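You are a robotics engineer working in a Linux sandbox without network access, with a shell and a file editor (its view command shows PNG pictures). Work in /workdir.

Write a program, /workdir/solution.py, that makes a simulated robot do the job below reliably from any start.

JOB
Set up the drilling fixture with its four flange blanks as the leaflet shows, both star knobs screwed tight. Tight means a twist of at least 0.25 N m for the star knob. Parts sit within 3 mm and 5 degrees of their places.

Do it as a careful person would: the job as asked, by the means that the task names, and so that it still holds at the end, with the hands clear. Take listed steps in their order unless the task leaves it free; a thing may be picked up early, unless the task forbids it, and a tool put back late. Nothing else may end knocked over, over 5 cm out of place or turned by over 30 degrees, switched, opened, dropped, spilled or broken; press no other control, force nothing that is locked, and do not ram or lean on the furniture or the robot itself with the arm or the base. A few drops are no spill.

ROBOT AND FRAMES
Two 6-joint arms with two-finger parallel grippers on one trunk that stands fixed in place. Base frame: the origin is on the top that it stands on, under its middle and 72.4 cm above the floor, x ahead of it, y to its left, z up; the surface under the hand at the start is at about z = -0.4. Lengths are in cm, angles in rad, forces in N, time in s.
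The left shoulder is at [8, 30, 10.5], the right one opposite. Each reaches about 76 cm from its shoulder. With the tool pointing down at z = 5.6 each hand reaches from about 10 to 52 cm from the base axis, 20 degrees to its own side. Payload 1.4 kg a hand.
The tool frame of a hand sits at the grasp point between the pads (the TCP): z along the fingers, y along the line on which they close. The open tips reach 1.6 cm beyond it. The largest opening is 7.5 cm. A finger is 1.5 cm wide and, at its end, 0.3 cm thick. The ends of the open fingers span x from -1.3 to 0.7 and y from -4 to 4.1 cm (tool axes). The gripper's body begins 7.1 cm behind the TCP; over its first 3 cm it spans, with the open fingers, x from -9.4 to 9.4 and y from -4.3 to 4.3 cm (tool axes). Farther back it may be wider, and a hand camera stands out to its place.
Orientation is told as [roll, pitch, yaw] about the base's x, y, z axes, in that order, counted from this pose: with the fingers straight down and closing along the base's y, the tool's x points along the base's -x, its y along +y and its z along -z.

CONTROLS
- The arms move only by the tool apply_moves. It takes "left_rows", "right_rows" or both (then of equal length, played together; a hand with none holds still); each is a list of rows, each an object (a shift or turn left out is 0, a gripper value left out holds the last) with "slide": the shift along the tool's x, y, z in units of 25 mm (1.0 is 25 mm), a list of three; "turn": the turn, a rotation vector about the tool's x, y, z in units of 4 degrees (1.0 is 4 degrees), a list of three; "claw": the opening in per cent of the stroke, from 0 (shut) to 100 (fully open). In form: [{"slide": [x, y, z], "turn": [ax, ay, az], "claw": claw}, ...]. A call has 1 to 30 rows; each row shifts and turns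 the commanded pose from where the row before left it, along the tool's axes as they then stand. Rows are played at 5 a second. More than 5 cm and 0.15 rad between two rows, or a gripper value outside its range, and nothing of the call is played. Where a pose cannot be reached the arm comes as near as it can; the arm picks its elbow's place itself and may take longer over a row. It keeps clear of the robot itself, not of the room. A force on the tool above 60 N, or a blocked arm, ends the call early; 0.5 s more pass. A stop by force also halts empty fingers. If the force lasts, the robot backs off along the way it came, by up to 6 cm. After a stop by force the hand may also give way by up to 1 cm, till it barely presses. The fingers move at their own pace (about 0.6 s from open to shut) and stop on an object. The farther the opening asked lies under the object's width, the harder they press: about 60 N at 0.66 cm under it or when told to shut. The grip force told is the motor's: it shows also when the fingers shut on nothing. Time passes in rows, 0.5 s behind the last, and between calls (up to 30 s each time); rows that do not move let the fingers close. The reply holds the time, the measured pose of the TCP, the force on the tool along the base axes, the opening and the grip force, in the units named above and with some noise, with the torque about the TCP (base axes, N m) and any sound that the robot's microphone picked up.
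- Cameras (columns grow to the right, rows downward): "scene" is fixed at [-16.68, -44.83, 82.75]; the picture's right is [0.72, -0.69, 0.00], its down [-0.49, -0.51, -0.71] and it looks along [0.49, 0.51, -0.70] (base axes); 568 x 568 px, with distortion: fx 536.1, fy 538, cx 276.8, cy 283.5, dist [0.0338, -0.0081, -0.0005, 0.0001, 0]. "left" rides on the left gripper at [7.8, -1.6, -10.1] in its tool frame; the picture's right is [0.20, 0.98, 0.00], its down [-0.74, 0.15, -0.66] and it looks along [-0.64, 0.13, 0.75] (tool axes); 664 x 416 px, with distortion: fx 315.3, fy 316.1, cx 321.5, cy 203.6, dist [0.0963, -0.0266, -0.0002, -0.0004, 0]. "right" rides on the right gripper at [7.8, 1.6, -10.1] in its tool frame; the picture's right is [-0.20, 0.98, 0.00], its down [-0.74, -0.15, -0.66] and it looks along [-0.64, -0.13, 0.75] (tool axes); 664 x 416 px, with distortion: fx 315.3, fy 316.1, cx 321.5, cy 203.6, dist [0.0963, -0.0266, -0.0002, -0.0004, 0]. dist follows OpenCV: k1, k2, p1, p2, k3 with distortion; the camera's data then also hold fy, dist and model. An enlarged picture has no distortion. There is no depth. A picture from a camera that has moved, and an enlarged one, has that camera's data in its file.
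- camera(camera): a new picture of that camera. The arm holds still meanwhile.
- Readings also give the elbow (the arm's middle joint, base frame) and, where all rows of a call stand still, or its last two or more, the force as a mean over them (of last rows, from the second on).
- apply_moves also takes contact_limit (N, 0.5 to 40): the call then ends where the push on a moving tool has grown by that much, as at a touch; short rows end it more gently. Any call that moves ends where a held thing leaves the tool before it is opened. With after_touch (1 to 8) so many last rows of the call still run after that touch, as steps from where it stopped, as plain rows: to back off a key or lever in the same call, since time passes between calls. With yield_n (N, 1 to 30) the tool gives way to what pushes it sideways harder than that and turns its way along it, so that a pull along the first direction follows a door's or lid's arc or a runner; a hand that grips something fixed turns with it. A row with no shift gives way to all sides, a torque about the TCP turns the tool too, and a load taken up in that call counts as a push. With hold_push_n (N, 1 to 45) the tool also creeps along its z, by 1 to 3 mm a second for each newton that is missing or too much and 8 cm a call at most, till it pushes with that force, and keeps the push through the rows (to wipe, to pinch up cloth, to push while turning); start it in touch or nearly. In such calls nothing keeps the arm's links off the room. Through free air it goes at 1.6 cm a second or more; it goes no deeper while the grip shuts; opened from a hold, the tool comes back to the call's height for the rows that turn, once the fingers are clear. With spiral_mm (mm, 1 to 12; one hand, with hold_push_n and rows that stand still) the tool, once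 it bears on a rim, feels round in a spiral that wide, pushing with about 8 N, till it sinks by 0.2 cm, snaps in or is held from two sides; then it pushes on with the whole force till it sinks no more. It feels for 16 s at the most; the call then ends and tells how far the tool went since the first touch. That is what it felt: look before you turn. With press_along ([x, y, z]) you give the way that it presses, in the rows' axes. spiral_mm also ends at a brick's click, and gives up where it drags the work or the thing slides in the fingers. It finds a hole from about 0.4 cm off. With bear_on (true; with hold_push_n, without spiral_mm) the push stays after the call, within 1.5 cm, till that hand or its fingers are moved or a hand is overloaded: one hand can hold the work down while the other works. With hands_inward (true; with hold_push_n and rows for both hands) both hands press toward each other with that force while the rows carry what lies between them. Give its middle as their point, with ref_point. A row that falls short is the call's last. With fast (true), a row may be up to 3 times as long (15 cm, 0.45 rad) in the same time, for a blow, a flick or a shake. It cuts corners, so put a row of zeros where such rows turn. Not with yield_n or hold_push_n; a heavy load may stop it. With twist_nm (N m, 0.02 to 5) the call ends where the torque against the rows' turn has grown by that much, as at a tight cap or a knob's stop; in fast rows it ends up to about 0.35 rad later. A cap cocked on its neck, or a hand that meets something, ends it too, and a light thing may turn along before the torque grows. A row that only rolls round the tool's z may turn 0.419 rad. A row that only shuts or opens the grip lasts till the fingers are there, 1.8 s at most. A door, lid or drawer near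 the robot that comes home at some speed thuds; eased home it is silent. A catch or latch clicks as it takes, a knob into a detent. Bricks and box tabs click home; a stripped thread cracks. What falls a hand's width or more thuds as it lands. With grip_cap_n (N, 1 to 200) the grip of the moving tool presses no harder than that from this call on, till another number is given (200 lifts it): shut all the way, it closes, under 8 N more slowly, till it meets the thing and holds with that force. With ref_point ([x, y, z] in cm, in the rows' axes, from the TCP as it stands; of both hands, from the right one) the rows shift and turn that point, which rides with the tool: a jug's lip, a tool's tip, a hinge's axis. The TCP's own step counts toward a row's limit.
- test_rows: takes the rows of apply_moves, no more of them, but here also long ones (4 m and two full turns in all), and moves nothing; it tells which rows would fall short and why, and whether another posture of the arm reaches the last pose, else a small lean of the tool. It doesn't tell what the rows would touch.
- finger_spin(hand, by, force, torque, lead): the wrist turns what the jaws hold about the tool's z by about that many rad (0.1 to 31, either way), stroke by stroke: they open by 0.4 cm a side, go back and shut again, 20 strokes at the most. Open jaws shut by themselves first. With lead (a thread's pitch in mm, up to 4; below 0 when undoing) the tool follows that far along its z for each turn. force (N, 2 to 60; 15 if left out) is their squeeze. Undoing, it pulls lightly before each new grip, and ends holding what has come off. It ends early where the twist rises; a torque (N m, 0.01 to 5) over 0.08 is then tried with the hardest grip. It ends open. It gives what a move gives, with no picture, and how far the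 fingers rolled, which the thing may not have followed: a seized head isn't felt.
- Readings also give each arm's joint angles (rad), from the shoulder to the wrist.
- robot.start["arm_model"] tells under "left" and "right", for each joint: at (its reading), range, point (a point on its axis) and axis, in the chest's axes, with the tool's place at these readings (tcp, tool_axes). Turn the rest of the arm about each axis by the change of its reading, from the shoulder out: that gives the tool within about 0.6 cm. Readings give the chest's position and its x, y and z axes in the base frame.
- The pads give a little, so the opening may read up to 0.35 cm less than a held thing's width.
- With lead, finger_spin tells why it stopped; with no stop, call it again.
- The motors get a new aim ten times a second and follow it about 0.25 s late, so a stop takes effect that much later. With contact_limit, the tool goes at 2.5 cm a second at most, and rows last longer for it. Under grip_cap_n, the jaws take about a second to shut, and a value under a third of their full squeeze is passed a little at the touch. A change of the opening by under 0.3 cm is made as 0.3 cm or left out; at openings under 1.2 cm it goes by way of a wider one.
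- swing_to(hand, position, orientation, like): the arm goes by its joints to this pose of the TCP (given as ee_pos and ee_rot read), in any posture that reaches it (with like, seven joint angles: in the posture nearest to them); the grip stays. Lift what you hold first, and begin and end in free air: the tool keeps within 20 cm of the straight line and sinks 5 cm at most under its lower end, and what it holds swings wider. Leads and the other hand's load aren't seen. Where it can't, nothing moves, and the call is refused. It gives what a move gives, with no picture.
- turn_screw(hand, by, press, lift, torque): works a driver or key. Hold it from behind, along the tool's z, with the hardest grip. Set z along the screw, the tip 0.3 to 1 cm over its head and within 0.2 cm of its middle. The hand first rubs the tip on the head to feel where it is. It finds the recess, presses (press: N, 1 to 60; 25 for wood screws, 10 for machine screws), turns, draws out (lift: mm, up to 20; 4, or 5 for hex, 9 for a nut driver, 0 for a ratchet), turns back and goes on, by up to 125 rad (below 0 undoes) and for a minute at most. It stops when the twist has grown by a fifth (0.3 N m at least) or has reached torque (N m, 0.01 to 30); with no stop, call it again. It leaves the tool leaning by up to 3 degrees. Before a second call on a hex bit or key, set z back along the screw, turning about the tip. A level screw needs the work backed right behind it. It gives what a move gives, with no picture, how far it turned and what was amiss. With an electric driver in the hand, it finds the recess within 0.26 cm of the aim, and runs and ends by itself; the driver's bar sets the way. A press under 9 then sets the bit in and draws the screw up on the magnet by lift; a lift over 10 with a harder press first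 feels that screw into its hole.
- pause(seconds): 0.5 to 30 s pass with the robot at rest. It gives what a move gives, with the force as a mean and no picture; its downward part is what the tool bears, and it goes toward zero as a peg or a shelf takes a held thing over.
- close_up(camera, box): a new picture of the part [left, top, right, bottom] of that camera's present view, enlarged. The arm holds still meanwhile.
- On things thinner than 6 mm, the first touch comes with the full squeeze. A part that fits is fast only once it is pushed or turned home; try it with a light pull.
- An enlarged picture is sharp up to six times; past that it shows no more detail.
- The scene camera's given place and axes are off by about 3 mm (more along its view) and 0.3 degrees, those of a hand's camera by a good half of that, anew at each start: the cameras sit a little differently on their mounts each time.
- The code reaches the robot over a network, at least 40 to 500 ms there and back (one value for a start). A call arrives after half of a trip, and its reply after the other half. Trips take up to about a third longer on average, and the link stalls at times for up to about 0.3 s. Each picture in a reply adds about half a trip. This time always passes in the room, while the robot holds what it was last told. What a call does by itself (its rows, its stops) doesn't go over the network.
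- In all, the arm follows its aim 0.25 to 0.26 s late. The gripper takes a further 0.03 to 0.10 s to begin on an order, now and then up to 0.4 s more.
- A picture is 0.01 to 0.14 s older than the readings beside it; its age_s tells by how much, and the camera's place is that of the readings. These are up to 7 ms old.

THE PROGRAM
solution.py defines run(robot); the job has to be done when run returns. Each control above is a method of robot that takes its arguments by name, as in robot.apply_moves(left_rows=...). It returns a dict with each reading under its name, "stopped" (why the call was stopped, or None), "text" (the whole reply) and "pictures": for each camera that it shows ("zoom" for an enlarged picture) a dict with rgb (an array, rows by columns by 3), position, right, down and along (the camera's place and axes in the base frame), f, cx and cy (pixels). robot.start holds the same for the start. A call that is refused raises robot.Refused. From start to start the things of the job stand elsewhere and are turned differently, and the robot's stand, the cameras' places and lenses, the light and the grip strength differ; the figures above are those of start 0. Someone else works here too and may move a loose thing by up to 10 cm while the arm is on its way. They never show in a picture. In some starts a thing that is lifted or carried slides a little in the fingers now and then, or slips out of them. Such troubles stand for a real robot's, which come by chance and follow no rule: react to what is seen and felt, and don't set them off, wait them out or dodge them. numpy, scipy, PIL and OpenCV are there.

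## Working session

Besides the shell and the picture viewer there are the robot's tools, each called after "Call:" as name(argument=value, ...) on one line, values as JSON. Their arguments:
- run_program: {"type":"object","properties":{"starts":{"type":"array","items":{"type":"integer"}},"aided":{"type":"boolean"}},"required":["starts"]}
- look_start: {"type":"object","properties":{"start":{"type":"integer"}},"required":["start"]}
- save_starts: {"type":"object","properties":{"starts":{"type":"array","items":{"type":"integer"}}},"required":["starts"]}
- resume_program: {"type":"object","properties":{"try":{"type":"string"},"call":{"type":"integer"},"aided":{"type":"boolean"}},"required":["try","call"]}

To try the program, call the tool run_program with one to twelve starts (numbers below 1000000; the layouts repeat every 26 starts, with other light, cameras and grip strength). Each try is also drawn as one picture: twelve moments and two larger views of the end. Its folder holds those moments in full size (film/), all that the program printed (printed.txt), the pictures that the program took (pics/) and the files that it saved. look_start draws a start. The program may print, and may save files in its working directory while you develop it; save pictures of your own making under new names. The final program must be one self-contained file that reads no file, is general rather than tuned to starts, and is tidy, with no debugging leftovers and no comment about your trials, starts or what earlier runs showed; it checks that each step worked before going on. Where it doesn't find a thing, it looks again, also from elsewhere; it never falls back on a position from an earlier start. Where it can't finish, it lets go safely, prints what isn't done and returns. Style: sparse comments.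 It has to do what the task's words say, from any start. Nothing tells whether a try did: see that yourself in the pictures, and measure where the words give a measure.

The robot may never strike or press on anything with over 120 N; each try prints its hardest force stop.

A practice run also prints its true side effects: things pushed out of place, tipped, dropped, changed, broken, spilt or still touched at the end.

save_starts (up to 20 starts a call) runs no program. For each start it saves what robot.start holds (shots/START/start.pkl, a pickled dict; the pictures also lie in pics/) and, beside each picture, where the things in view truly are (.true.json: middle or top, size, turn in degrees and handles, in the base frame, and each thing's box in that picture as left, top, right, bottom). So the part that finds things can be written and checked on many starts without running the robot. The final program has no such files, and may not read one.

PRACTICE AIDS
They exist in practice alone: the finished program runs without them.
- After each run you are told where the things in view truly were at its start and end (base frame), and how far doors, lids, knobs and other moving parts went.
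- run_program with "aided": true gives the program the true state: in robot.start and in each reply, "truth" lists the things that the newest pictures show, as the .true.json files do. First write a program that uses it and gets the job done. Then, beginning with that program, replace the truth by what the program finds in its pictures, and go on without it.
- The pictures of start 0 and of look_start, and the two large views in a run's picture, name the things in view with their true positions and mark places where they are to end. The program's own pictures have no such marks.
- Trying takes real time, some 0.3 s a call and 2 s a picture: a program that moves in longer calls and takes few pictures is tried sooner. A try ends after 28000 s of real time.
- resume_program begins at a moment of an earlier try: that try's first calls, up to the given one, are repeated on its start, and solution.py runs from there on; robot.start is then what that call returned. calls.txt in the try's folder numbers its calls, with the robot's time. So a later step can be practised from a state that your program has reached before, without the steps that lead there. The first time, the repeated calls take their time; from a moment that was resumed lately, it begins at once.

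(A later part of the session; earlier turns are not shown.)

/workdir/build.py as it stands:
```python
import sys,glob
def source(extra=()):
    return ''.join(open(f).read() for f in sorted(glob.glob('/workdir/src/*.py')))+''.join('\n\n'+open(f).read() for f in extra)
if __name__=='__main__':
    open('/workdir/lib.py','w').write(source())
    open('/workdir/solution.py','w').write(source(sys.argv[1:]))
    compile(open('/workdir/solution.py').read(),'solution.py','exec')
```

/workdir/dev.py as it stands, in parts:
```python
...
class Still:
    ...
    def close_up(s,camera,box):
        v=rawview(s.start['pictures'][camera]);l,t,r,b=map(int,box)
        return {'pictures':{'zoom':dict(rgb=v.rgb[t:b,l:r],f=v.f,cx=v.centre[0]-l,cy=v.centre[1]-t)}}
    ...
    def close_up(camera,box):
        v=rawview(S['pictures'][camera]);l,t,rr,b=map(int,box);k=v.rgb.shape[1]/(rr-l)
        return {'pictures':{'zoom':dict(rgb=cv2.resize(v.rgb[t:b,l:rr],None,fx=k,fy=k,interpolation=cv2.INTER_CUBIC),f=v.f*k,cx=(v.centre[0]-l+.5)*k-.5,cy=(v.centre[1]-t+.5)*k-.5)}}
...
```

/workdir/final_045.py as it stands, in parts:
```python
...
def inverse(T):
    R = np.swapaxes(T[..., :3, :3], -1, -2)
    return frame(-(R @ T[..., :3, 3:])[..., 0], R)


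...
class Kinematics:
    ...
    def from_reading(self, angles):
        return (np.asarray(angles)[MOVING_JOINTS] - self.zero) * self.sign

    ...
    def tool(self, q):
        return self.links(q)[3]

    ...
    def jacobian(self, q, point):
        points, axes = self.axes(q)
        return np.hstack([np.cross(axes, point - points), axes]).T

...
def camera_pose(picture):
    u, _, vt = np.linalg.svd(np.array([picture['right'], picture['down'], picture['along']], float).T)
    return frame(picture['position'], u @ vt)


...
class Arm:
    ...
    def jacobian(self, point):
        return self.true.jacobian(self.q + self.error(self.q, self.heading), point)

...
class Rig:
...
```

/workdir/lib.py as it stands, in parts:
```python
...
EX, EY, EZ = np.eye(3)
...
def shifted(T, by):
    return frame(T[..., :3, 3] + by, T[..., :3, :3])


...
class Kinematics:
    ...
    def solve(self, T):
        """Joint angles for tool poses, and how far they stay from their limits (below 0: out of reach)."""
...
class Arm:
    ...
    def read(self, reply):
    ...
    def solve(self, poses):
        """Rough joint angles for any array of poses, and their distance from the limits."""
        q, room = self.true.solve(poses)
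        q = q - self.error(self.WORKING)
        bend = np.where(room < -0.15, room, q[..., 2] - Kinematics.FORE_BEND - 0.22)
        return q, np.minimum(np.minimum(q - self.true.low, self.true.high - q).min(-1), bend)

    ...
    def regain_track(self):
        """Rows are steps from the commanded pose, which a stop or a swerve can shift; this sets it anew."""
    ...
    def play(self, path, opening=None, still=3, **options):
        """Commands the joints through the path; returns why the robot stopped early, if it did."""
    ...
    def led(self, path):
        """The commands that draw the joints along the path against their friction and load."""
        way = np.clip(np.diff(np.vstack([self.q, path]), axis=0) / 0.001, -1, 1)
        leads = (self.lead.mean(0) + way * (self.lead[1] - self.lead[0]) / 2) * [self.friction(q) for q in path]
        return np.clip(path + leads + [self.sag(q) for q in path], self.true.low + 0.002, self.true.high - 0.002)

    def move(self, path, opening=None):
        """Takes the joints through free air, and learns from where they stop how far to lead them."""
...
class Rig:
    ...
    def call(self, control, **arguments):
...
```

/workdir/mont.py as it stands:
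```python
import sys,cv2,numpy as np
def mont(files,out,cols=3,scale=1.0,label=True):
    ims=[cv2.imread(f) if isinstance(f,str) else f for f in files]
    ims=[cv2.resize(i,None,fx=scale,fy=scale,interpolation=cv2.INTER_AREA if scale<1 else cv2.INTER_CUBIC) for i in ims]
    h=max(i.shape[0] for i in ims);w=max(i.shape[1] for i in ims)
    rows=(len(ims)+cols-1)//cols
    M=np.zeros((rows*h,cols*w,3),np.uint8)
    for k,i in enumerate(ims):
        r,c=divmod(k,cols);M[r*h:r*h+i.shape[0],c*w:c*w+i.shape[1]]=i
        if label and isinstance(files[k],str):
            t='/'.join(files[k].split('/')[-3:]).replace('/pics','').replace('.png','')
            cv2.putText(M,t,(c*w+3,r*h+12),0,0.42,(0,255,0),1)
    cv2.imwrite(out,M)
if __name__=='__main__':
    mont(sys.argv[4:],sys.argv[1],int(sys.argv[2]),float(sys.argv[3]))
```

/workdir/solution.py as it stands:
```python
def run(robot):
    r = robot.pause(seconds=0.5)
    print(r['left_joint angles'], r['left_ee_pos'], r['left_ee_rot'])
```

Call:
resume_program(try="047_start320", call=225)

```text
start 320: the program ran to its end; ended at 375 s after 1 calls; force stops 0; side effects: fx puck is still touched; picture: runs/050_start320/film.png
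truly, at the start (base frame, cm): locating pin middle [31.2, 53.8, 1.8], turned 167.0 degrees; flange blank middle [17.0, 17.2, 1.0], turned 21.0 degrees; locating pin middle [38.9, 41.3, 1.8], turned 109.0 degrees; flange blank middle [15.3, -18.0, 1.0], turned -106.0 degrees; locating pin middle [38.1, 26.7, 1.8], turned -59.0 degrees; flange blank middle [22.7, -9.5, 1.0], turned -173.0 degrees; locating pin middle [36.0, 34.4, 1.5], turned -159.0 degrees; flange blank middle [5.3, -15.9, 1.0], turned 42.0 degrees; tooling ball middle [52.6, 10.5, 2.5], turned 83.0 degrees; brass setting puck middle [51.0, 50.9, 1.9], turned -43.0 degrees; lift spring middle [23.3, 36.2, 1.5], turned 80.0 degrees; bridge clamp middle [10.7, -1.9, 0.9], turned 106.0 degrees; thick washer middle [58.6, 38.8, 0.3], turned -143.0 degrees; lift spring middle [48.9, 7.2, 1.5], turned -19.0 degrees; bridge clamp middle [23.3, -28.0, 0.9], turned -36.0 degrees; thick washer middle [36.4, 47.7, 0.3], turned 20.0 degrees
truly, at the end (base frame, cm): locating pin middle [31.9, 17.8, 2.6], turned 43.0 degrees; flange blank middle [17.0, 17.2, 1.0], turned 21.0 degrees; locating pin middle [40.6, 15.5, 2.6], turned 94.0 degrees; flange blank middle [15.3, -18.0, 1.0], turned -106.0 degrees; locating pin middle [28.3, 4.2, 2.6], turned -151.0 degrees; flange blank middle [22.7, -9.5, 1.0], turned -173.0 degrees; locating pin middle [37.0, 2.0, 2.6], turned -25.0 degrees; flange blank middle [5.3, -15.9, 1.0], turned 42.0 degrees; tooling ball middle [30.1, 11.0, 3.3], turned 67.0 degrees; brass setting puck middle [50.4, 50.7, 5.4], turned -43.0 degrees; lift spring middle [23.3, 36.2, 1.5], turned 80.0 degrees; bridge clamp middle [10.7, -1.9, 0.9], turned 106.0 degrees; thick washer middle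 [58.6, 38.8, 0.3], turned -143.0 degrees; lift spring middle [48.9, 7.2, 1.5], turned -19.0 degrees; bridge clamp middle [23.3, -28.0, 0.9], turned -36.0 degrees; thick washer middle [36.4, 47.7, 0.3], turned 20.0 degrees
[-0.414, 0.864, 0.0, 0.778, 1.246, 1.632, 0.014] [50.17, 50.39, 7.51] [0.058, -0.251, 0.428]
```

Call:
resume_program(try="047_start320", call=226)

```text
start 320: the program ran to its end; ended at 379 s after 1 calls; force stops 0; side effects: fx stand was pushed out of place; fx puck is still touched; picture: runs/051_start320/film.png
truly, at the start (base frame, cm): locating pin middle [31.2, 53.8, 1.8], turned 167.0 degrees; flange blank middle [17.0, 17.2, 1.0], turned 21.0 degrees; locating pin middle [38.9, 41.3, 1.8], turned 109.0 degrees; flange blank middle [15.3, -18.0, 1.0], turned -106.0 degrees; locating pin middle [38.1, 26.7, 1.8], turned -59.0 degrees; flange blank middle [22.7, -9.5, 1.0], turned -173.0 degrees; locating pin middle [36.0, 34.4, 1.5], turned -159.0 degrees; flange blank middle [5.3, -15.9, 1.0], turned 42.0 degrees; tooling ball middle [52.6, 10.5, 2.5], turned 83.0 degrees; brass setting puck middle [51.0, 50.9, 1.9], turned -43.0 degrees; lift spring middle [23.3, 36.2, 1.5], turned 80.0 degrees; bridge clamp middle [10.7, -1.9, 0.9], turned 106.0 degrees; thick washer middle [58.6, 38.8, 0.3], turned -143.0 degrees; lift spring middle [48.9, 7.2, 1.5], turned -19.0 degrees; bridge clamp middle [23.3, -28.0, 0.9], turned -36.0 degrees; thick washer middle [36.4, 47.7, 0.3], turned 20.0 degrees
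truly, at the end (base frame, cm): locating pin middle [31.9, 17.8, 2.6], turned 43.0 degrees; flange blank middle [17.0, 17.2, 1.0], turned 21.0 degrees; locating pin middle [40.6, 15.5, 2.6], turned 94.0 degrees; flange blank middle [15.3, -18.0, 1.0], turned -106.0 degrees; locating pin middle [28.3, 4.2, 2.6], turned -151.0 degrees; flange blank middle [22.7, -9.5, 1.0], turned -173.0 degrees; locating pin middle [37.0, 2.0, 2.6], turned -25.0 degrees; flange blank middle [5.3, -15.9, 1.0], turned 42.0 degrees; tooling ball middle [30.1, 11.0, 3.3], turned 67.0 degrees; brass setting puck middle [38.6, 8.4, 5.7], turned -102.0 degrees; lift spring middle [23.3, 36.2, 1.5], turned 80.0 degrees; bridge clamp middle [10.7, -1.9, 0.9], turned 106.0 degrees; thick washer middle [58.6, 38.8, 0.3], turned -143.0 degrees; lift spring middle [48.9, 7.2, 1.5], turned -19.0 degrees; bridge clamp middle [23.3, -28.0, 0.9], turned -36.0 degrees; thick washer middle [36.4, 47.7, 0.3], turned 20.0 degrees
[0.599, 0.393, 0.0, 1.525, 0.956, 1.609, -0.016] [38.82, 8.46, 7.86] [0.042, -0.266, -0.614]
```

```bash
cd /workdir && cp final_045.py /tmp/f045.py && cat > t_dip.py <<'E'
from dev import *
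import pickle
s=pickle.load(open('shots/8/start.pkl','rb'))
class R: start=s
rig=Rig(R);a=rig.arms[0];k=a.nominal
print([m for m in dir(k) if m[0]!='_'])
q0=k.from_reading([-0.414, 0.864, 0.0, 0.778, 1.246, 1.632, 0.014]);q1=k.from_reading([0.599, 0.393, 0.0, 1.525, 0.956, 1.609, -0.016])
for q in np.linspace(q0,q1,11): print(k.tool(q)[:3,3].round(1), k.jacobian(q,k.tool(q)[:3,3])[2].round())
E
python t_dip.py; sed -n '/^class Arm/,/def shape/p' final_045.py; sed -n '/def weight_torques/,/def solve/p' final_045.py; sed -n 531,562p runs/047_start318/calls.txt | tr '\n' '|'
```

```text
['FORE', 'FORE_BEND', 'SHOULDER', 'TCP', 'UPPER', 'WRIST', 'axes', 'base', 'from_reading', 'high', 'jacobian', 'links', 'low', 'sign', 'solve', 'tilt', 'to_reading', 'tool', 'weight_torques', 'zero']
[50.2 50.5  7.5] [  0. -47. -27.  -2.   1.  -0.]
[51.4 45.7  7.8] [  0. -46. -27.  -2.   1.  -0.]
[52.  40.8  8. ] [  0. -45. -27.  -2.   1.  -0.]
[52.1 36.   8.1] [  0. -44. -27.  -2.   1.  -0.]
[51.6 31.3  8.2] [  0. -44. -27.  -2.   1.  -0.]
[50.5 26.7  8.3] [ -0. -43. -27.  -2.   1.  -0.]
[49.  22.4  8.3] [ -0. -42. -27.  -2.   1.  -0.]
[47.  18.3  8.3] [ -0. -41. -27.  -2.   1.  -0.]
[44.6 14.6  8.2] [ -0. -40. -27.  -2.   1.  -0.]
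[41.9 11.3  8.1] [ -0. -38. -27.  -2.   1.  -0.]
[38.8  8.4  7.9] [ -0. -37. -27.  -2.   1.  -0.]
class Arm:
    """Joint angles are those that the robot reads; poses are the true ones."""
    STROKE, ELBOW_ROOM = 7.5, 3.5
    FRICTION = np.array([0.006, 0.004, 0.004, 0.012, 0.012, 0.011])
    LOAD_FRICTION = np.array([0, 0.0021, 0.0021, 0.005, 0.01, 0])
    STIFFNESS = np.array([8000, 8000, 8000, 1000, 1000, 1000])
    WORKING, FOLDED = np.array([[0, 0.5, 1.4, 1.2, 0, 0], [0, -0.5, 2.0, 1.45, 0, 0]])

    def __init__(self, rig, name):
        start = rig.robot.start
        self.rig, self.room, self.name, self.other = rig, rig.room, name, None
        self.nominal = Kinematics(start['arm_model'][name], start['chest position'])
        self.side = np.sign(self.nominal.base[1])
        self.q, self.heading = self.nominal.from_reading(start[name + '_joint angles']), np.zeros(6)
        self.read(start)
        mount = inverse(self.nominal.tool(self.q)) @ camera_pose(start['pictures'][name])
        self.calibration = Calibration(self.nominal, mount)
        self.true = self.calibration.kinematics
        self.command, self.tracked = self.q, False
        self.lead = np.outer([-1, 1], np.ones(6))
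        self.bias = np.zeros(6)
        self.held, self.parked, self.failures = None, False, []
        self.rest = self.resting_postures()[0]

    def read(self, reply):
        q = self.nominal.from_reading(reply[self.name + '_joint angles'])
        tool = self.nominal.tool(q)
        R = Rotation.from_euler('xyz', reply[self.name + '_ee_rot']).as_matrix() @ TOOL_DOWN
        off = np.r_[reply[self.name + '_ee_pos'] - tool[:3, 3], rotvec(R @ tool[:3, :3].T)]
        J = self.nominal.jacobian(q, tool[:3, 3])
        q = q + J.T @ np.linalg.solve(J @ J.T + np.diag([600] * 3 + [1] * 3), off)
        self.heading = np.clip(self.heading + (q - self.q) / 0.006, -1, 1)
        self.q, self.opening = q, reply[self.name + '_opening']
        self.force, self.torque = reply[self.name + '_contact_force'], reply[self.name + '_torque']

    def error(self, q, heading=np.zeros(6)):
        return self.calibration.error(self.calibration.causes(q, heading)) + self.bias

    def pose(self):
        return self.true.tool(self.q + self.error(self.q, self.heading))

    def jacobian(self, point):
        return self.true.jacobian(self.q + self.error(self.q, self.heading), point)

    def solve(self, poses):
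        """Rough joint angles for any array of poses, and their distance from the limits."""
        q, room = self.true.solve(poses)
        q = q - self.error(self.WORKING)
        bend = np.where(room < -0.15, room, q[..., 2] - Kinematics.FORE_BEND - 0.22)
        return q, np.minimum(np.minimum(q - self.true.low, self.true.high - q).min(-1), bend)

    def joints_for(self, pose):
        true = self.true.solve(pose)[0]
        q = true - self.error(self.q, self.heading)
        return true - self.error(q, np.clip(self.heading + (q - self.q) / 0.006, -1, 1))

    def holds_on(self):
        return self.held is not None and self.opening > 0.7 * self.held.width

    def shape(self):
    def weight_torques(self, q):
        upper, fore, wrist, tool = self.links(q)
        points, axes = self.axes(q)
        centres = [apply(upper, (0, 0, 13)), apply(fore, (0, 0, 13)), apply(wrist, (2, 0, -5)),
                   apply(tool, (-4.41, 0, -13)), apply(tool, (-3.9, 0, -7))]
        arms = np.array(centres)[:, None] - points
        moments = np.tril(arms[..., 0] * axes[:, 1] - arms[..., 1] * axes[:, 0], 1)
        return 0.0981 * np.array([1.3, 1.0, 0.45, 0.35, 0.7]) @ moments

    def solve(self, T):
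531 901.3 s apply_moves|532 901.6 s close_up|533 903.7 s apply_moves|534 903.9 s close_up|535 906.0 s apply_moves|536 907.6 s apply_moves|537 909.5 s apply_moves|538 909.7 s close_up|539 913.0 s apply_moves|540 913.2 s close_up|541 913.5 s close_up|542 914.8 s swing_to|543 916.4 s apply_moves|544 916.6 s close_up|545 917.1 s close_up|546 918.8 s apply_moves|547 919.0 s close_up|548 920.8 s apply_moves|549 921.0 s close_up|550 923.6 s apply_moves|551 925.6 s apply_moves|552 927.7 s apply_moves|553 927.9 s close_up|554 930.0 s close_up|555 931.7 s apply_moves|556 933.9 s apply_moves|557 934.1 s close_up|558 934.6 s close_up|559 939.7 s apply_moves|560 939.9 s close_up|561 942.0 s apply_moves|562 942.2 s close_up|
```

```bash
cd /workdir && ls runs/050_start320/film runs/051_start320/film runs/051_start320; python - <<'E'
import cv2,numpy as np
I=[cv2.imread('/workdir/runs/%s_start320/film.png'%r)[600:] for r in ('050','051')]
cv2.imwrite('/tmp/a.png',np.vstack(I))
E
awk '$2>855 && $2<905' runs/047_start318/calls.txt | head -3; ls runs/047_start318/film; grep -E " (102|177|261|365|565)\.[0-9] s| (101|176|260|364|564)\.[0-9] s" runs/047_start318/calls.txt
```

```text
runs/050_start320/film:
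00_0s.png
01_19s.png
02_50s.png
03_72s.png
04_89s.png
05_112s.png
06_150s.png
07_184s.png
08_221s.png
09_263s.png
10_331s.png
11_375s.png

runs/051_start320:
calls.txt
film
film.png
printed.txt
solution.py

runs/051_start320/film:
00_373s.png
01_373s.png
02_373s.png
03_373s.png
04_373s.png
05_373s.png
06_379s.png
07_379s.png
08_379s.png
09_379s.png
10_379s.png
11_379s.png
499 857.4 s apply_moves
500 857.7 s close_up
501 859.5 s apply_moves
00_0s.png
01_43s.png
02_102s.png
03_177s.png
04_261s.png
05_365s.png
06_565s.png
07_780s.png
08_961s.png
09_1127s.png
10_1396s.png
11_1604s.png
44 101.6 s apply_moves
45 101.8 s close_up
46 102.1 s close_up
58 177.3 s close_up
103 260.7 s apply_moves
104 261.0 s close_up
105 261.4 s close_up
177 364.6 s apply_moves
178 364.9 s close_up
179 365.4 s close_up
305 565.1 s apply_moves
306 565.4 s close_up
307 565.8 s close_up
```

View /tmp/a.png

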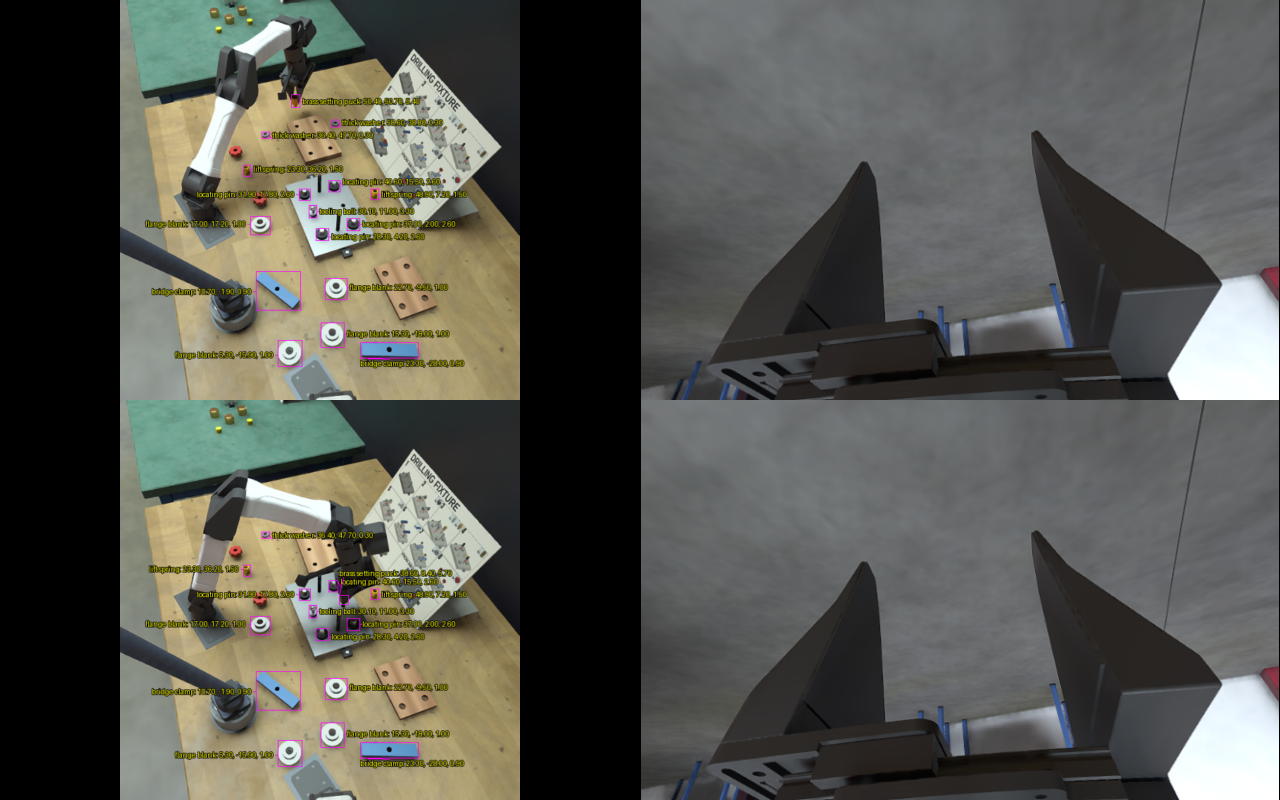

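```bash
cd /workdir && cat > exp/dip.py <<'E'
import pickle
def run(robot):
    class R:
        start=pickle.load(open('/workdir/shots/8/start.pkl','rb'))
        def __getattr__(s,n): return getattr(robot,n)
    rig=Rig(R());a=rig.arms[0];k=a.nominal
    rig.call('pause',seconds=0.5)
    for b in rig.arms: b.command=b.q
    q0=a.q.copy();q1=k.from_reading([0.599,0.393,0.0,1.525,0.956,1.609,-0.016])
    up=lambda q,z:k.solve(shifted(k.tool(q),z*EZ))[0]
    a.regain_track()
    def pic(): return cv2.GaussianBlur(robot.close_up(camera='scene',box=[235,160,330,245])['pictures']['zoom']['rgb'].astype(float),(0,0),4)
    ref=None
    for dz in (1.0,0.5,0,-0.4,-0.8,-1.2,-1.6):
        a.move([up(q0,dz-1.2)]);a.move([up(q0,dz-.6),up(q0,dz)]);z0=k.tool(a.q)[2,3]
        p=pic();d=0 if ref is None else (abs(p-ref).sum(2)>50).mean()
        print('change %.3f; next dz'%d,dz,'z %.2f'%z0);ref=p
        if d>0.03: break
        g=up(q1,max(dz,-.8));e=g+(a.q-g)*0.03/abs(a.q-g).max()
        a.move(np.array([e,g]));print('  end z %.2f'%k.tool(a.q)[2,3],a.opening)
        a.move(np.array([up(q1,6),up(q0,6)]))
E
python build.py exp/dip.py
```

```text
(no output)
```

Call:
resume_program(try="047_start320", call=225)

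```text
start 320: the program ran to its end; ended at 400 s after 15 calls; force stops 0; side effects: fx stand was pushed out of place; fx puck is still touched; picture: runs/052_start320/film.png
truly, at the start (base frame, cm): locating pin middle [31.2, 53.8, 1.8], turned 167.0 degrees; flange blank middle [17.0, 17.2, 1.0], turned 21.0 degrees; locating pin middle [38.9, 41.3, 1.8], turned 109.0 degrees; flange blank middle [15.3, -18.0, 1.0], turned -106.0 degrees; locating pin middle [38.1, 26.7, 1.8], turned -59.0 degrees; flange blank middle [22.7, -9.5, 1.0], turned -173.0 degrees; locating pin middle [36.0, 34.4, 1.5], turned -159.0 degrees; flange blank middle [5.3, -15.9, 1.0], turned 42.0 degrees; tooling ball middle [52.6, 10.5, 2.5], turned 83.0 degrees; brass setting puck middle [51.0, 50.9, 1.9], turned -43.0 degrees; lift spring middle [23.3, 36.2, 1.5], turned 80.0 degrees; bridge clamp middle [10.7, -1.9, 0.9], turned 106.0 degrees; thick washer middle [58.6, 38.8, 0.3], turned -143.0 degrees; lift spring middle [48.9, 7.2, 1.5], turned -19.0 degrees; bridge clamp middle [23.3, -28.0, 0.9], turned -36.0 degrees; thick washer middle [36.4, 47.7, 0.3], turned 20.0 degrees
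truly, at the end (base frame, cm): locating pin middle [31.9, 17.8, 2.6], turned 43.0 degrees; flange blank middle [17.0, 17.2, 1.0], turned 21.0 degrees; locating pin middle [40.6, 15.5, 2.6], turned 94.0 degrees; flange blank middle [15.3, -18.0, 1.0], turned -106.0 degrees; locating pin middle [28.3, 4.2, 2.6], turned -151.0 degrees; flange blank middle [22.7, -9.5, 1.0], turned -173.0 degrees; locating pin middle [37.0, 2.0, 2.6], turned -25.0 degrees; flange blank middle [5.3, -15.9, 1.0], turned 42.0 degrees; tooling ball middle [30.1, 11.0, 3.3], turned 67.0 degrees; brass setting puck middle [50.1, 50.2, 4.3], turned -40.0 degrees; lift spring middle [23.3, 36.2, 1.5], turned 80.0 degrees; bridge clamp middle [10.7, -1.9, 0.9], turned 106.0 degrees; thick washer middle [58.6, 38.8, 0.3], turned -143.0 degrees; lift spring middle [48.9, 7.2, 1.5], turned -19.0 degrees; bridge clamp middle [23.3, -28.0, 0.9], turned -36.0 degrees; thick washer middle [36.4, 47.7, 0.3], turned 20.0 degrees
change 0.000; next dz 1.0 z 7.81
  end z 8.14 2.51
change 0.005; next dz 0.5 z 7.11
  end z 8.03 2.51
change 0.410; next dz 0 z 6.41
```

```bash
cd /workdir && python - <<'E'
s=open('exp/dip.py').read()
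i=s.index('    ref=None')
s=s[:i]+'''    ref=None
    def go(g,shares):
        c=a.led(np.array([a.q+(g-a.q)*u for u in shares]));a.play(c)
    def prof(step,ramp):
        u=[0]
        while u[-1]<1: u.append(min(1,u[-1]+min(step,ramp*len(u))))
        return u[1:]
    for name,sh,dz in PLAN(prof):
        a.move([up(q0,dz-1.2)]);a.move([up(q0,dz-.6),up(q0,dz)]);z0=k.tool(a.q)[2,3]
        p=pic();d=0 if ref is None else (abs(p-ref).sum(2)>50).mean()
        print('change %.3f; next'%d,name,'z %.2f'%z0,end=' ');ref=p
        if d>0.06: break
        g=up(q1,max(dz,0))
        if sh is None:
            for c in a.led(np.linspace(a.q,g,12)[1:]): a.play([c]);print('%.1f'%k.tool(a.q)[2,3],end=' ')
        else: go(g,sh)
        print('end z %.2f'%k.tool(a.q)[2,3])
        a.move(np.array([up(q1,7),up(q0,7)]))
PLAN=lambda P:[('static',None,1)]+[(n,s,dz) for dz in (.5,0,-.5,-1) for n,s in (('half',P(.045,1)),('ramp',P(.088,.022)))]
'''
open('exp/dip.py','w').write(s)
E
python build.py exp/dip.py
```

```text
(no output)
```

Call:
resume_program(try="047_start320", call=225)

```text
start 320: the program crashed; ended at 398 s after 17 calls; force stops 0; side effects: fx puck is still touched; picture: runs/053_start320/film.png
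truly, at the start (base frame, cm): locating pin middle [31.2, 53.8, 1.8], turned 167.0 degrees; flange blank middle [17.0, 17.2, 1.0], turned 21.0 degrees; locating pin middle [38.9, 41.3, 1.8], turned 109.0 degrees; flange blank middle [15.3, -18.0, 1.0], turned -106.0 degrees; locating pin middle [38.1, 26.7, 1.8], turned -59.0 degrees; flange blank middle [22.7, -9.5, 1.0], turned -173.0 degrees; locating pin middle [36.0, 34.4, 1.5], turned -159.0 degrees; flange blank middle [5.3, -15.9, 1.0], turned 42.0 degrees; tooling ball middle [52.6, 10.5, 2.5], turned 83.0 degrees; brass setting puck middle [51.0, 50.9, 1.9], turned -43.0 degrees; lift spring middle [23.3, 36.2, 1.5], turned 80.0 degrees; bridge clamp middle [10.7, -1.9, 0.9], turned 106.0 degrees; thick washer middle [58.6, 38.8, 0.3], turned -143.0 degrees; lift spring middle [48.9, 7.2, 1.5], turned -19.0 degrees; bridge clamp middle [23.3, -28.0, 0.9], turned -36.0 degrees; thick washer middle [36.4, 47.7, 0.3], turned 20.0 degrees
truly, at the end (base frame, cm): locating pin middle [31.9, 17.8, 2.6], turned 43.0 degrees; flange blank middle [17.0, 17.2, 1.0], turned 21.0 degrees; locating pin middle [40.6, 15.5, 2.6], turned 94.0 degrees; flange blank middle [15.3, -18.0, 1.0], turned -106.0 degrees; locating pin middle [28.3, 4.2, 2.6], turned -151.0 degrees; flange blank middle [22.7, -9.5, 1.0], turned -173.0 degrees; locating pin middle [37.0, 2.0, 2.6], turned -25.0 degrees; flange blank middle [5.3, -15.9, 1.0], turned 42.0 degrees; tooling ball middle [30.1, 11.0, 3.3], turned 67.0 degrees; brass setting puck middle [51.2, 51.6, 10.5], turned -42.0 degrees; lift spring middle [23.3, 36.2, 1.5], turned 80.0 degrees; bridge clamp middle [10.7, -1.9, 0.9], turned 106.0 degrees; thick washer middle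 [58.6, 38.8, 0.3], turned -143.0 degrees; lift spring middle [48.9, 7.2, 1.5], turned -19.0 degrees; bridge clamp middle [23.3, -28.0, 0.9], turned -36.0 degrees; thick washer middle [36.4, 47.7, 0.3], turned 20.0 degrees
change 0.000; next static z 7.81 7.4 7.9 7.8 8.2 8.4 8.2 8.3 8.4 8.6 8.6 8.6 end z 8.65
Traceback (most recent call last):
  File "solution.py", line 2606, in run
    a.move(np.array([up(q1,7),up(q0,7)]))
    ~~~~~~^^^^^^^^^^^^^^^^^^^^^^^^^^^^^^^
  File "solution.py", line 1049, in move
    raise Trouble('the %s arm fell short (%s)' % (self.name, stopped))
<run_path>.Trouble: the left arm fell short (None)
```

```bash
cd /workdir && sed -i "s/up(q1,7),up(q0,7)/up(q1,5.5),up(q0,4.5)/; s/\[('static',None,1)\]+//" exp/dip.py && python build.py exp/dip.py
```

```text
(no output)
```

Call:
resume_program(try="047_start320", call=225)

```text
start 320: the program crashed; ended at 412 s after 17 calls; force stops 0; side effects: fx puck is still touched; picture: runs/054_start320/film.png
truly, at the start (base frame, cm): locating pin middle [31.2, 53.8, 1.8], turned 167.0 degrees; flange blank middle [17.0, 17.2, 1.0], turned 21.0 degrees; locating pin middle [38.9, 41.3, 1.8], turned 109.0 degrees; flange blank middle [15.3, -18.0, 1.0], turned -106.0 degrees; locating pin middle [38.1, 26.7, 1.8], turned -59.0 degrees; flange blank middle [22.7, -9.5, 1.0], turned -173.0 degrees; locating pin middle [36.0, 34.4, 1.5], turned -159.0 degrees; flange blank middle [5.3, -15.9, 1.0], turned 42.0 degrees; tooling ball middle [52.6, 10.5, 2.5], turned 83.0 degrees; brass setting puck middle [51.0, 50.9, 1.9], turned -43.0 degrees; lift spring middle [23.3, 36.2, 1.5], turned 80.0 degrees; bridge clamp middle [10.7, -1.9, 0.9], turned 106.0 degrees;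 thick washer middle [58.6, 38.8, 0.3], turned -143.0 degrees; lift spring middle [48.9, 7.2, 1.5], turned -19.0 degrees; bridge clamp middle [23.3, -28.0, 0.9], turned -36.0 degrees; thick washer middle [36.4, 47.7, 0.3], turned 20.0 degrees
truly, at the end (base frame, cm): locating pin middle [31.9, 17.8, 2.6], turned 43.0 degrees; flange blank middle [17.0, 17.2, 1.0], turned 21.0 degrees; locating pin middle [40.6, 15.5, 2.6], turned 94.0 degrees; flange blank middle [15.3, -18.0, 1.0], turned -106.0 degrees; locating pin middle [28.3, 4.2, 2.6], turned -151.0 degrees; flange blank middle [22.7, -9.5, 1.0], turned -173.0 degrees; locating pin middle [37.0, 2.0, 2.6], turned -25.0 degrees; flange blank middle [5.3, -15.9, 1.0], turned 42.0 degrees; tooling ball middle [30.1, 11.0, 3.3], turned 67.0 degrees; brass setting puck middle [51.5, 51.5, 8.7], turned -41.0 degrees; lift spring middle [23.3, 36.2, 1.5], turned 80.0 degrees; bridge clamp middle [10.7, -1.9, 0.9], turned 106.0 degrees; thick washer middle [58.6, 38.8, 0.3], turned -143.0 degrees; lift spring middle [48.9, 7.2, 1.5], turned -19.0 degrees; bridge clamp middle [23.3, -28.0, 0.9], turned -36.0 degrees; thick washer middle [36.4, 47.7, 0.3], turned 20.0 degrees
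change 0.000; next half z 7.21 end z 7.92
change 0.000; next ramp z 7.28 end z 7.82
change 0.002; next half z 6.37 end z 7.08
Traceback (most recent call last):
  File "solution.py", line 2606, in run
    a.move(np.array([up(q1,5.5),up(q0,4.5)]))
    ~~~~~~^^^^^^^^^^^^^^^^^^^^^^^^^^^^^^^^^^^
  File "solution.py", line 1049, in move
    raise Trouble('the %s arm fell short (%s)' % (self.name, stopped))
<run_path>.Trouble: the left arm fell short (None)
```

```bash
cd /workdir && python - <<'E'
s=open('exp/dip.py').read()
s=s.replace("a.move(np.array([up(q1,5.5),up(q0,4.5)]))","a.play(a.led([up(q1,4)]));go(up(q0,2.5),prof(.045,1));a.regain_track()").replace("(.5,0,-.5,-1)","(0,-.4,-.8,-1.2)")
open('exp/dip.py','w').write(s)
E
python build.py exp/dip.py
```

```text
(no output)
```

Call:
resume_program(try="047_start320", call=225)

```text
start 320: the program ran to its end; ended at 493 s after 54 calls; force stops 0; side effects: fx puck is still touched; picture: runs/055_start320/film.png
truly, at the start (base frame, cm): locating pin middle [31.2, 53.8, 1.8], turned 167.0 degrees; flange blank middle [17.0, 17.2, 1.0], turned 21.0 degrees; locating pin middle [38.9, 41.3, 1.8], turned 109.0 degrees; flange blank middle [15.3, -18.0, 1.0], turned -106.0 degrees; locating pin middle [38.1, 26.7, 1.8], turned -59.0 degrees; flange blank middle [22.7, -9.5, 1.0], turned -173.0 degrees; locating pin middle [36.0, 34.4, 1.5], turned -159.0 degrees; flange blank middle [5.3, -15.9, 1.0], turned 42.0 degrees; tooling ball middle [52.6, 10.5, 2.5], turned 83.0 degrees; brass setting puck middle [51.0, 50.9, 1.9], turned -43.0 degrees; lift spring middle [23.3, 36.2, 1.5], turned 80.0 degrees; bridge clamp middle [10.7, -1.9, 0.9], turned 106.0 degrees; thick washer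 middle [58.6, 38.8, 0.3], turned -143.0 degrees; lift spring middle [48.9, 7.2, 1.5], turned -19.0 degrees; bridge clamp middle [23.3, -28.0, 0.9], turned -36.0 degrees; thick washer middle [36.4, 47.7, 0.3], turned 20.0 degrees
truly, at the end (base frame, cm): locating pin middle [31.9, 17.8, 2.6], turned 43.0 degrees; flange blank middle [17.0, 17.2, 1.0], turned 21.0 degrees; locating pin middle [40.6, 15.5, 2.6], turned 94.0 degrees; flange blank middle [15.3, -18.0, 1.0], turned -106.0 degrees; locating pin middle [28.3, 4.2, 2.6], turned -151.0 degrees; flange blank middle [22.7, -9.5, 1.0], turned -173.0 degrees; locating pin middle [37.0, 2.0, 2.6], turned -25.0 degrees; flange blank middle [5.3, -15.9, 1.0], turned 42.0 degrees; tooling ball middle [30.1, 11.0, 3.3], turned 67.0 degrees; brass setting puck middle [50.3, 50.4, 3.4], turned -42.0 degrees; lift spring middle [23.3, 36.2, 1.5], turned 80.0 degrees; bridge clamp middle [10.7, -1.9, 0.9], turned 106.0 degrees; thick washer middle [58.6, 38.8, 0.3], turned -143.0 degrees; lift spring middle [48.9, 7.2, 1.5], turned -19.0 degrees; bridge clamp middle [23.3, -28.0, 0.9], turned -36.0 degrees; thick washer middle [36.4, 47.7, 0.3], turned 20.0 degrees
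change 0.000; next half z 6.85 end z 7.56
change 0.000; next ramp z 6.97 end z 7.77
change 0.000; next half z 6.88 end z 7.70
change 0.001; next ramp z 6.55 end z 7.34
change 0.000; next half z 6.48 end z 7.67
change 0.001; next ramp z 6.32 end z 7.88
change 0.002; next half z 5.88 end z 7.70
change 0.084; next ramp z 5.53
```

```bash
cd /workdir && cp final_045.py solution.py; cat > t_x.py <<'E'
from dev import *
import json,pickle
class R: start=pickle.load(open('shots/6/start.pkl','rb'))
a=Rig(R).arms[1]
for n in (538,543,558):
    j=json.load(open('runs/047_start318/pics/%03d_zoom.json'%n));T=camera_pose(j)@inverse(a.calibration.mount);print(n,T[:3,3].round(1),T[:3,2].round(2),T[:3,0].round(2),a.nominal.solve(T)[0].round(2))
E
python t_x.py; sed -n '/^class Survey/,/^def settle_furn\|^def take_in\|^def clear_view/p' final_045.py | sed -n 1,128p; sed -n '/^def unexplained/,/^# -* keeping/p' final_045.py; sed -n '/^def refit/,/^def right_way/p' final_045.py; sed -n '/def viewpoints/,/^class Rig/p' final_045.py
```

```text
538 [ 68.9 -45.4   4.8] [ 0.54 -0.28 -0.79] [-0.   -0.95  0.33] [-0.12  1.05  0.81  0.66 -0.21  1.86]
543 [ 34.3 -18.5  19.5] [ 0.34  0.1  -0.93] [-0.41 -0.88 -0.25] [ 0.51 -0.04  1.6   1.22 -0.08  0.6 ]
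558 [ 37.3 -10.8  11.7] [ 0.41  0.08 -0.91] [-0.89 -0.18 -0.42] [ 0.58  0.15  1.71  0.88 -0.15 -0.35]
class Survey:
    """Gathers sightings from all cameras and keeps the likeliest ones as the room's loose parts."""
    SURE, SETTLED = 0.16, 0.5

    def __init__(self, rig):
        self.rig, self.room, self.sightings, self.refuted, self.last_taken = rig, rig.room, [], [], None
        cells = np.array(list(itertools.product(np.arange(-63, 64, 3.0), np.arange(-45, 43, 3.0), [-PLATE_HEIGHT])))
        cells[(abs(cells[:, :2]) < np.divide(PLATE_SIZE, 2)).all(1), 2] = 0
        cells = cells[self.room.is_open(apply(self.room.plate, cells))]
        self.cells = apply(self.room.plate, cells)
        self.likely = np.exp(-(cells[:, 0] / 50) ** 4 - (cells[:, 1] / 33) ** 4) + 0.02
        self.unseen = self.likely.copy()

    def wanted(self, kind):
        taken = self.room.fitted + [arm.held for arm in self.rig.arms if arm.held]
        return COUNTS[kind] - sum(thing.kind == kind for thing in taken)

    def missing(self):
        return [kind for kind in COUNTS if
                sum(thing.kind == kind and thing.weight > self.SURE for thing in self.room.loose) < self.wanted(kind)]

    def choose(self):
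        self.room.loose = chosen = []
        for thing in sorted(self.sightings, key=lambda t: -t.weight):
            if sum(other.kind == thing.kind for other in chosen) < self.wanted(thing.kind) and not any(
                    block.distance(thing.centre()) < -0.1 or norm(other.centre()[:2] - thing.centre()[:2]) < 1
                    for other in chosen for block in other.blocks()):
                chosen.append(thing)

    def add(self, thing):
        refuted = sum(t.kind == thing.kind and norm(t.centre() - thing.centre()) < 2 for t in self.refuted)
        thing.quality *= 0.4 ** refuted
        thing.weight = thing.quality
        for other in self.sightings:
            middle, gap = crossing(thing, other)
            if other.kind == thing.kind and gap < 1.1:
                apart = norm(thing.centre() - other.centre())
                both = other.weight + thing.weight * (norm(thing.eye - other.eye) > 3)
                other.weight = max(other.weight, thing.weight, min(both, 2.5 * max(other.quality, thing.quality)))
                if thing.quality > other.quality:
                    other.pose, other.quality, other.eye = thing.pose, thing.quality, thing.eye
                if apart > 1:
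                    other.pose = shifted(other.pose, middle - other.centre())
                break
        else:
            self.sightings.append(thing)
        self.choose()

    def forget(self, thing):
        self.sightings = [other for other in self.sightings if other is not thing and (
            other in self.room.loose or norm(other.centre() - thing.centre()) > 3)]
        self.choose()

    def refute(self, thing):
        self.refuted.append(thing)
        self.forget(thing)
        self.doubt(thing.centre(), 10)

    def doubt(self, point, radius):
        """Marks the surroundings of a point as not yet seen."""
        self.unseen = np.maximum(self.unseen, 2 / (1 + (norm((self.cells - point)[:, :2], axis=1) / radius) ** 3))

    def visible(self, view):
        eye = view.pose[:3, 3]
        ring = self.cells[:, None] + np.array([(1.5, 0, 0), (-1.5, 0, 0), (0, 1.5, 0), (0, -1.5, 0), (0, 0, 3)])
        shown = view.shows(view.project(ring)).all(1) & (apply(inverse(view.pose), self.cells)[:, 2] > 8)
        lines = self.cells[:, None] + np.array([1, 2.5, 4])[:, None] * unit(eye - self.cells)[:, None]
        for thing in self.room.furniture:
            if thing.kind in ('plate', 'board'):
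                shown &= (thing.blocks()[0].distance(lines + 0.5 * EZ) > 0).all(1) | (
                    thing.blocks()[0].distance(self.cells + 0.5 * EZ) < 0)
        return shown * np.clip(view.f / norm(self.cells - eye, axis=1) / 7 - 0.65, 0, 0.9)

    def note(self, view):
        room, bare = self.room, self.room.bare(view)
        known = [thing for thing in room.loose if thing.weight > self.SETTLED]
        for thing in search(room, bare, notable_points(room, bare), list(filter(self.wanted, COUNTS)), known, 0.38):
            self.add(thing)
        if room.fitted and self.last_taken in self.missing():
            points = fixture_points(room, view, self.last_taken)
            for thing in search(room, unexplained(room, view), points, [self.last_taken], known, 0.45):
                self.add(thing)
        self.unseen *= 1 - self.visible(bare)

    def from_above(self):
        """Searches enlarged scene pictures of what is not yet seen."""
        waiting = self.unseen * self.room.bare(self.rig.overlook()).shows(self.rig.scene.project(self.cells + EZ))
        while waiting.max() > 0.3 and self.missing():
            uv = self.rig.scene.project(self.cells)
            middle = np.argmax((cdist(uv, uv, 'chebyshev') < 80) @ waiting)
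            view = self.rig.overlook(self.cells[middle], 100 / self.rig.scene.f * apply(
                inverse(self.rig.scene.pose), self.cells[middle])[2])
            self.note(view)
            waiting[(abs(uv - uv[middle]) < 80).all(1)] = 0
        for thing in list(self.room.loose):
            if thing.weight < self.SURE:
                self.note(self.rig.overlook(thing.centre(), 2 * thing.solid.reach))

    def from_nearby(self):
        """Takes a hand camera to where it sees most of what is not yet seen."""
        options = []
        for cell in self.rig.random.choice(len(self.cells), 6, p=self.unseen ** 2 / (self.unseen ** 2).sum()):
            for arm in self.rig.arms:
                for q in arm.viewpoints(self.cells[cell], 20, 40, 100)[:6]:
                    gain = self.unseen @ self.visible(arm.outlook(q))
                    options.append((gain / (1 + 0.1 * abs(q - arm.q).max()), arm, q))
        for _, arm, q in sorted(options, key=lambda option: -option[0])[:5]:
            with contextlib.suppress(Trouble):
                self.rig.use(arm)
                arm.travel(q)
                return self.note(arm.look())
        return None

    def complete(self, kinds=tuple(COUNTS), views=20):
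        """Looks on until all parts of these kinds are found."""
        for count in range(views):
            if set(kinds) & set(self.missing()):
                if count == 10:
                    self.unseen, self.room.long_lost = np.maximum(self.unseen, self.likely), self.last_taken
                    for arm in self.rig.arms:
                        self.rig.use(arm)
                if count in (0, 10):
                    self.from_above()
                else:
                    self.from_nearby()
        return not set(kinds) & set(self.missing())


def unexplained(room, view):
    """A copy of the view without the edges of the fixture and its fitted parts."""
    things = fixture(room.plate) + room.fitted
    scale = view.f / norm(room.plate[:3, 3] + 2 * EZ - view.pose[:3, 3])
    fit = fit_edges(lambda x: staged(view, nudged(view.pose, x), things), [0.2] * 3 + [0.008] * 3, 0.25 * scale,
                    last_width=max(0.07 * scale, 1))
    view = View(view.rgb, view.f, view.centre, view.pose, view.free.copy())
    back = view.pose @ inverse(nudged(view.pose, fit.x))
    for _, _, solid, pose, others in staged(view, view.pose, [Thing(t.kind, back @ t.pose, t.solid) for t in things]):
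        _, uv, across = outline(view, solid, pose, others)
        for middle, along in zip(uv, across[:, ::-1] * [1, -1] * solid.spacing * scale / 2):
            ends = np.int32(np.round([middle - along, middle + along]))
            cv2.polylines(view.free, [ends], False, 0, int(0.22 * scale) + 1)
    return view


def fixture_points(room, view, kind):
    """Places all over the fixture at which a part may have come to rest."""
    counts = (4, 2) if kind == 'clamp' else (8, 5)
    spots = list(itertools.product(*(((np.arange(n) + 0.5) / n - 0.5) * side for n, side in zip(counts, PLATE_SIZE))))
    points = []
    for pile in apply(room.plate, [[(x, y, z) for z in (6, 4.3, 2.8, 0.8)] for x, y in spots + STUDS]):
        points += [point + 0.7 * EZ for point in pile[:-1] if room.gap_to_fitted(point) < 1][:1] + [pile[-1]]
    points = np.array(points)
    inside = (abs(view.project(points) / view.free.shape[::-1] - 0.5) < 0.5).all(1)
    return points[inside & (apply(inverse(view.pose), points)[:, 2] > 8)]


def search(room, view, points, kinds, known, least):
    """The parts that the picture shows near the points, besides the known ones."""
    found, kept = [], []
    for point in points:
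        if not any(in_line(view, thing, point, 0.6) for thing in known):
            thing = identify(room, view, point, kinds)
            if thing and thing.score > least and thing.shown > 0.3:
                found.append(thing)
    for thing in sorted(found, key=lambda t: -t.merit):
        if not any(in_line(view, other, thing.centre(), 0.1) for other in [*known, *kept]):
            kept.append(thing)
    return kept


# ---------------------------------------------------------------- keeping track of the parts
def refit(view, thing, covers, sigma=(0.5, 0.5, 0.3, 0.12, 0.12, 0.2), span=0.3, last_width=None):
    """Fits a part's pose to the picture; 'score' is the share of its edges that are there."""
    solid, pose = thing.solid, thing.pose
    scale = view.f / norm(thing.centre() - view.pose[:3, 3])
    fit = fit_edges(lambda x: staged(view, view.pose, [Thing(thing.kind, swayed(solid, pose, x))], covers),
                    sigma, span * scale, last_width=last_width or max(0.9, 0.045 * scale))
    found = Thing(thing.kind, swayed(solid, pose, fit.x))
    found.score, found.eye = fit.weakest, view.pose[:3, 3]
    found.shown = fit.count / max(len(solid.edges(apply(inverse(found.pose), view.pose[:3, 3]))[0]), 1)
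    evidence = fit.weakest - 0.25 + 0.05 * (found.pose[2, 2] > 0.95)
    facing = abs(found.pose[:3, 2] @ unit(found.eye - found.centre()))
    if facing < 0.3 and thing.kind == 'washer' or facing > 0.93 and thing.kind == 'ball':
        evidence *= 0.4
    found.merit = evidence * (fit.count * solid.spacing) ** 0.5
    found.quality = evidence * min(found.shown, 1) ** 2
    return found


def right_way_up(view, thing, covers):
    def viewpoints(self, point, near, far, count=300):
        """Postures from which the hand camera looks down at the point."""
        rng = self.rig.random
        bearing = np.arctan2(*(point - self.true.base)[1::-1])
        pitch, swing, roll = rng.uniform([-0.75, -0.5, -1.9], [0.45, 0.5, 1.9], (count, 3)).T
        R = about(2, bearing) @ about(1, pitch) @ about(0, swing) @ about(2, roll) @ TOOL_DOWN
        mount = self.calibration.mount
        sight = mount[:3, :3] @ unit([0, -0.33, 1])
        aims = mount[:3, 3] + rng.uniform(near, far, (count, 1)) * sight
        joints, room = self.solve(frame(point - (R @ aims[..., None])[..., 0], R))
        joints = joints[(room > 0.06) & ((R @ sight)[:, 2] < -0.62)]
        return joints[self.clearance(joints, self.shape(), self.room.blocks() + [slab(400, 400, -9, 4.5)]) > 2]

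    def masked(self, view, before=None):
        for piece in finger_pieces(self.opening):
            view.hide(apply(view.pose @ inverse(self.calibration.mount), piece))
        self.rig.mask_robot(view, [self.other], before)
        return view

    def outlook(self, q):
        """What the hand camera would have in view in a posture."""
        view = blank_view(self.rig.robot.start['pictures'][self.name])
        view.pose = self.true.tool(q + self.error(q)) @ self.calibration.mount
        return self.masked(view)

    def look(self, point=None, radius=0):
        """A picture of all that the hand camera sees, or of the surroundings of a point."""
        return self.masked(self.rig.picture(self.name, self.pose() @ self.calibration.mount, point, radius), point)

    def calibrate_mount(self, views):
        lines = [(np.array(line) + [0, self.opening / 2, 0]) * [1, side, 1]
                 for line in FINGER_RIDGES for side in (1, -1)]
        ridges, mount = Ridges(lines, 0.2), self.calibration.given_mount
        views = [View(view.rgb, view.f, view.centre, mount) for view in views]
        fit = fit_edges(lambda x: [(view, nudged(mount, x), ridges, np.eye(4), ()) for view in views],
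                        Calibration.SIGMA[Calibration.MOUNT], 6)
        if fit.score > 0.5:
            self.calibration.add_mount(fit)

    def sight_plate(self, view, learn=True, extra=()):
        """Corrects the view and the calibration by the plate that it shows."""
        room, held = self.room, [Thing(self.held.kind, self.pose() @ self.held.pose)] if self.held else []
        marks = [Thing(t.kind, t.pose, LANDMARKS[t.kind]) for t in room.fitted if t.kind in LANDMARKS]
        covers = [t for t in room.fitted if t.kind not in LANDMARKS and t not in extra] + [*held, *extra]
        sigma = 5 * np.sqrt(np.diag(self.calibration.doubt(self.q)))
        fit = locate_camera(view, fixture(room.plate) + marks, covers, sigma)
        if fit.merit < 0.48 or fit.count < 25:
            return None
        view.pose = fit.camera
        if learn:
            self.calibration.add(self.q, self.heading, view.pose, fit.spread)
            self.bias = np.zeros(6)
        camera, scatter = self.pose() @ self.calibration.mount, 4 * Calibration.SCATTER
        step = scatter @ np.linalg.solve(scatter + fit.spread / 4, difference(camera, view.pose))
        self.bias = self.bias + np.linalg.solve(self.jacobian(camera[:3, 3]), np.kron(np.eye(2), camera[:3, :3]) @ step)
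        return fit

    def calibrate(self):
        views = []
        choices = list(self.viewpoints(self.room.plate[:3, 3], 22, 44, 600)[:120])
        for _ in range(12):
            if len(views) == 6 or not choices:
                break
            gains = [np.linalg.slogdet(self.calibration.doubt(q))[1] - 0.5 * abs(q - self.q).max() for q in choices]
            with contextlib.suppress(Trouble):
                self.travel(choices.pop(int(np.argmax(gains))), self.STROKE)
                view = self.look()
                if self.sight_plate(view):
                    views.append(view)
        if len(views) < 3:
            raise Trouble('the %s hand camera cannot make out the plate' % self.name)
        self.calibrate_mount(views[:3])
        return views


class Rig:
```

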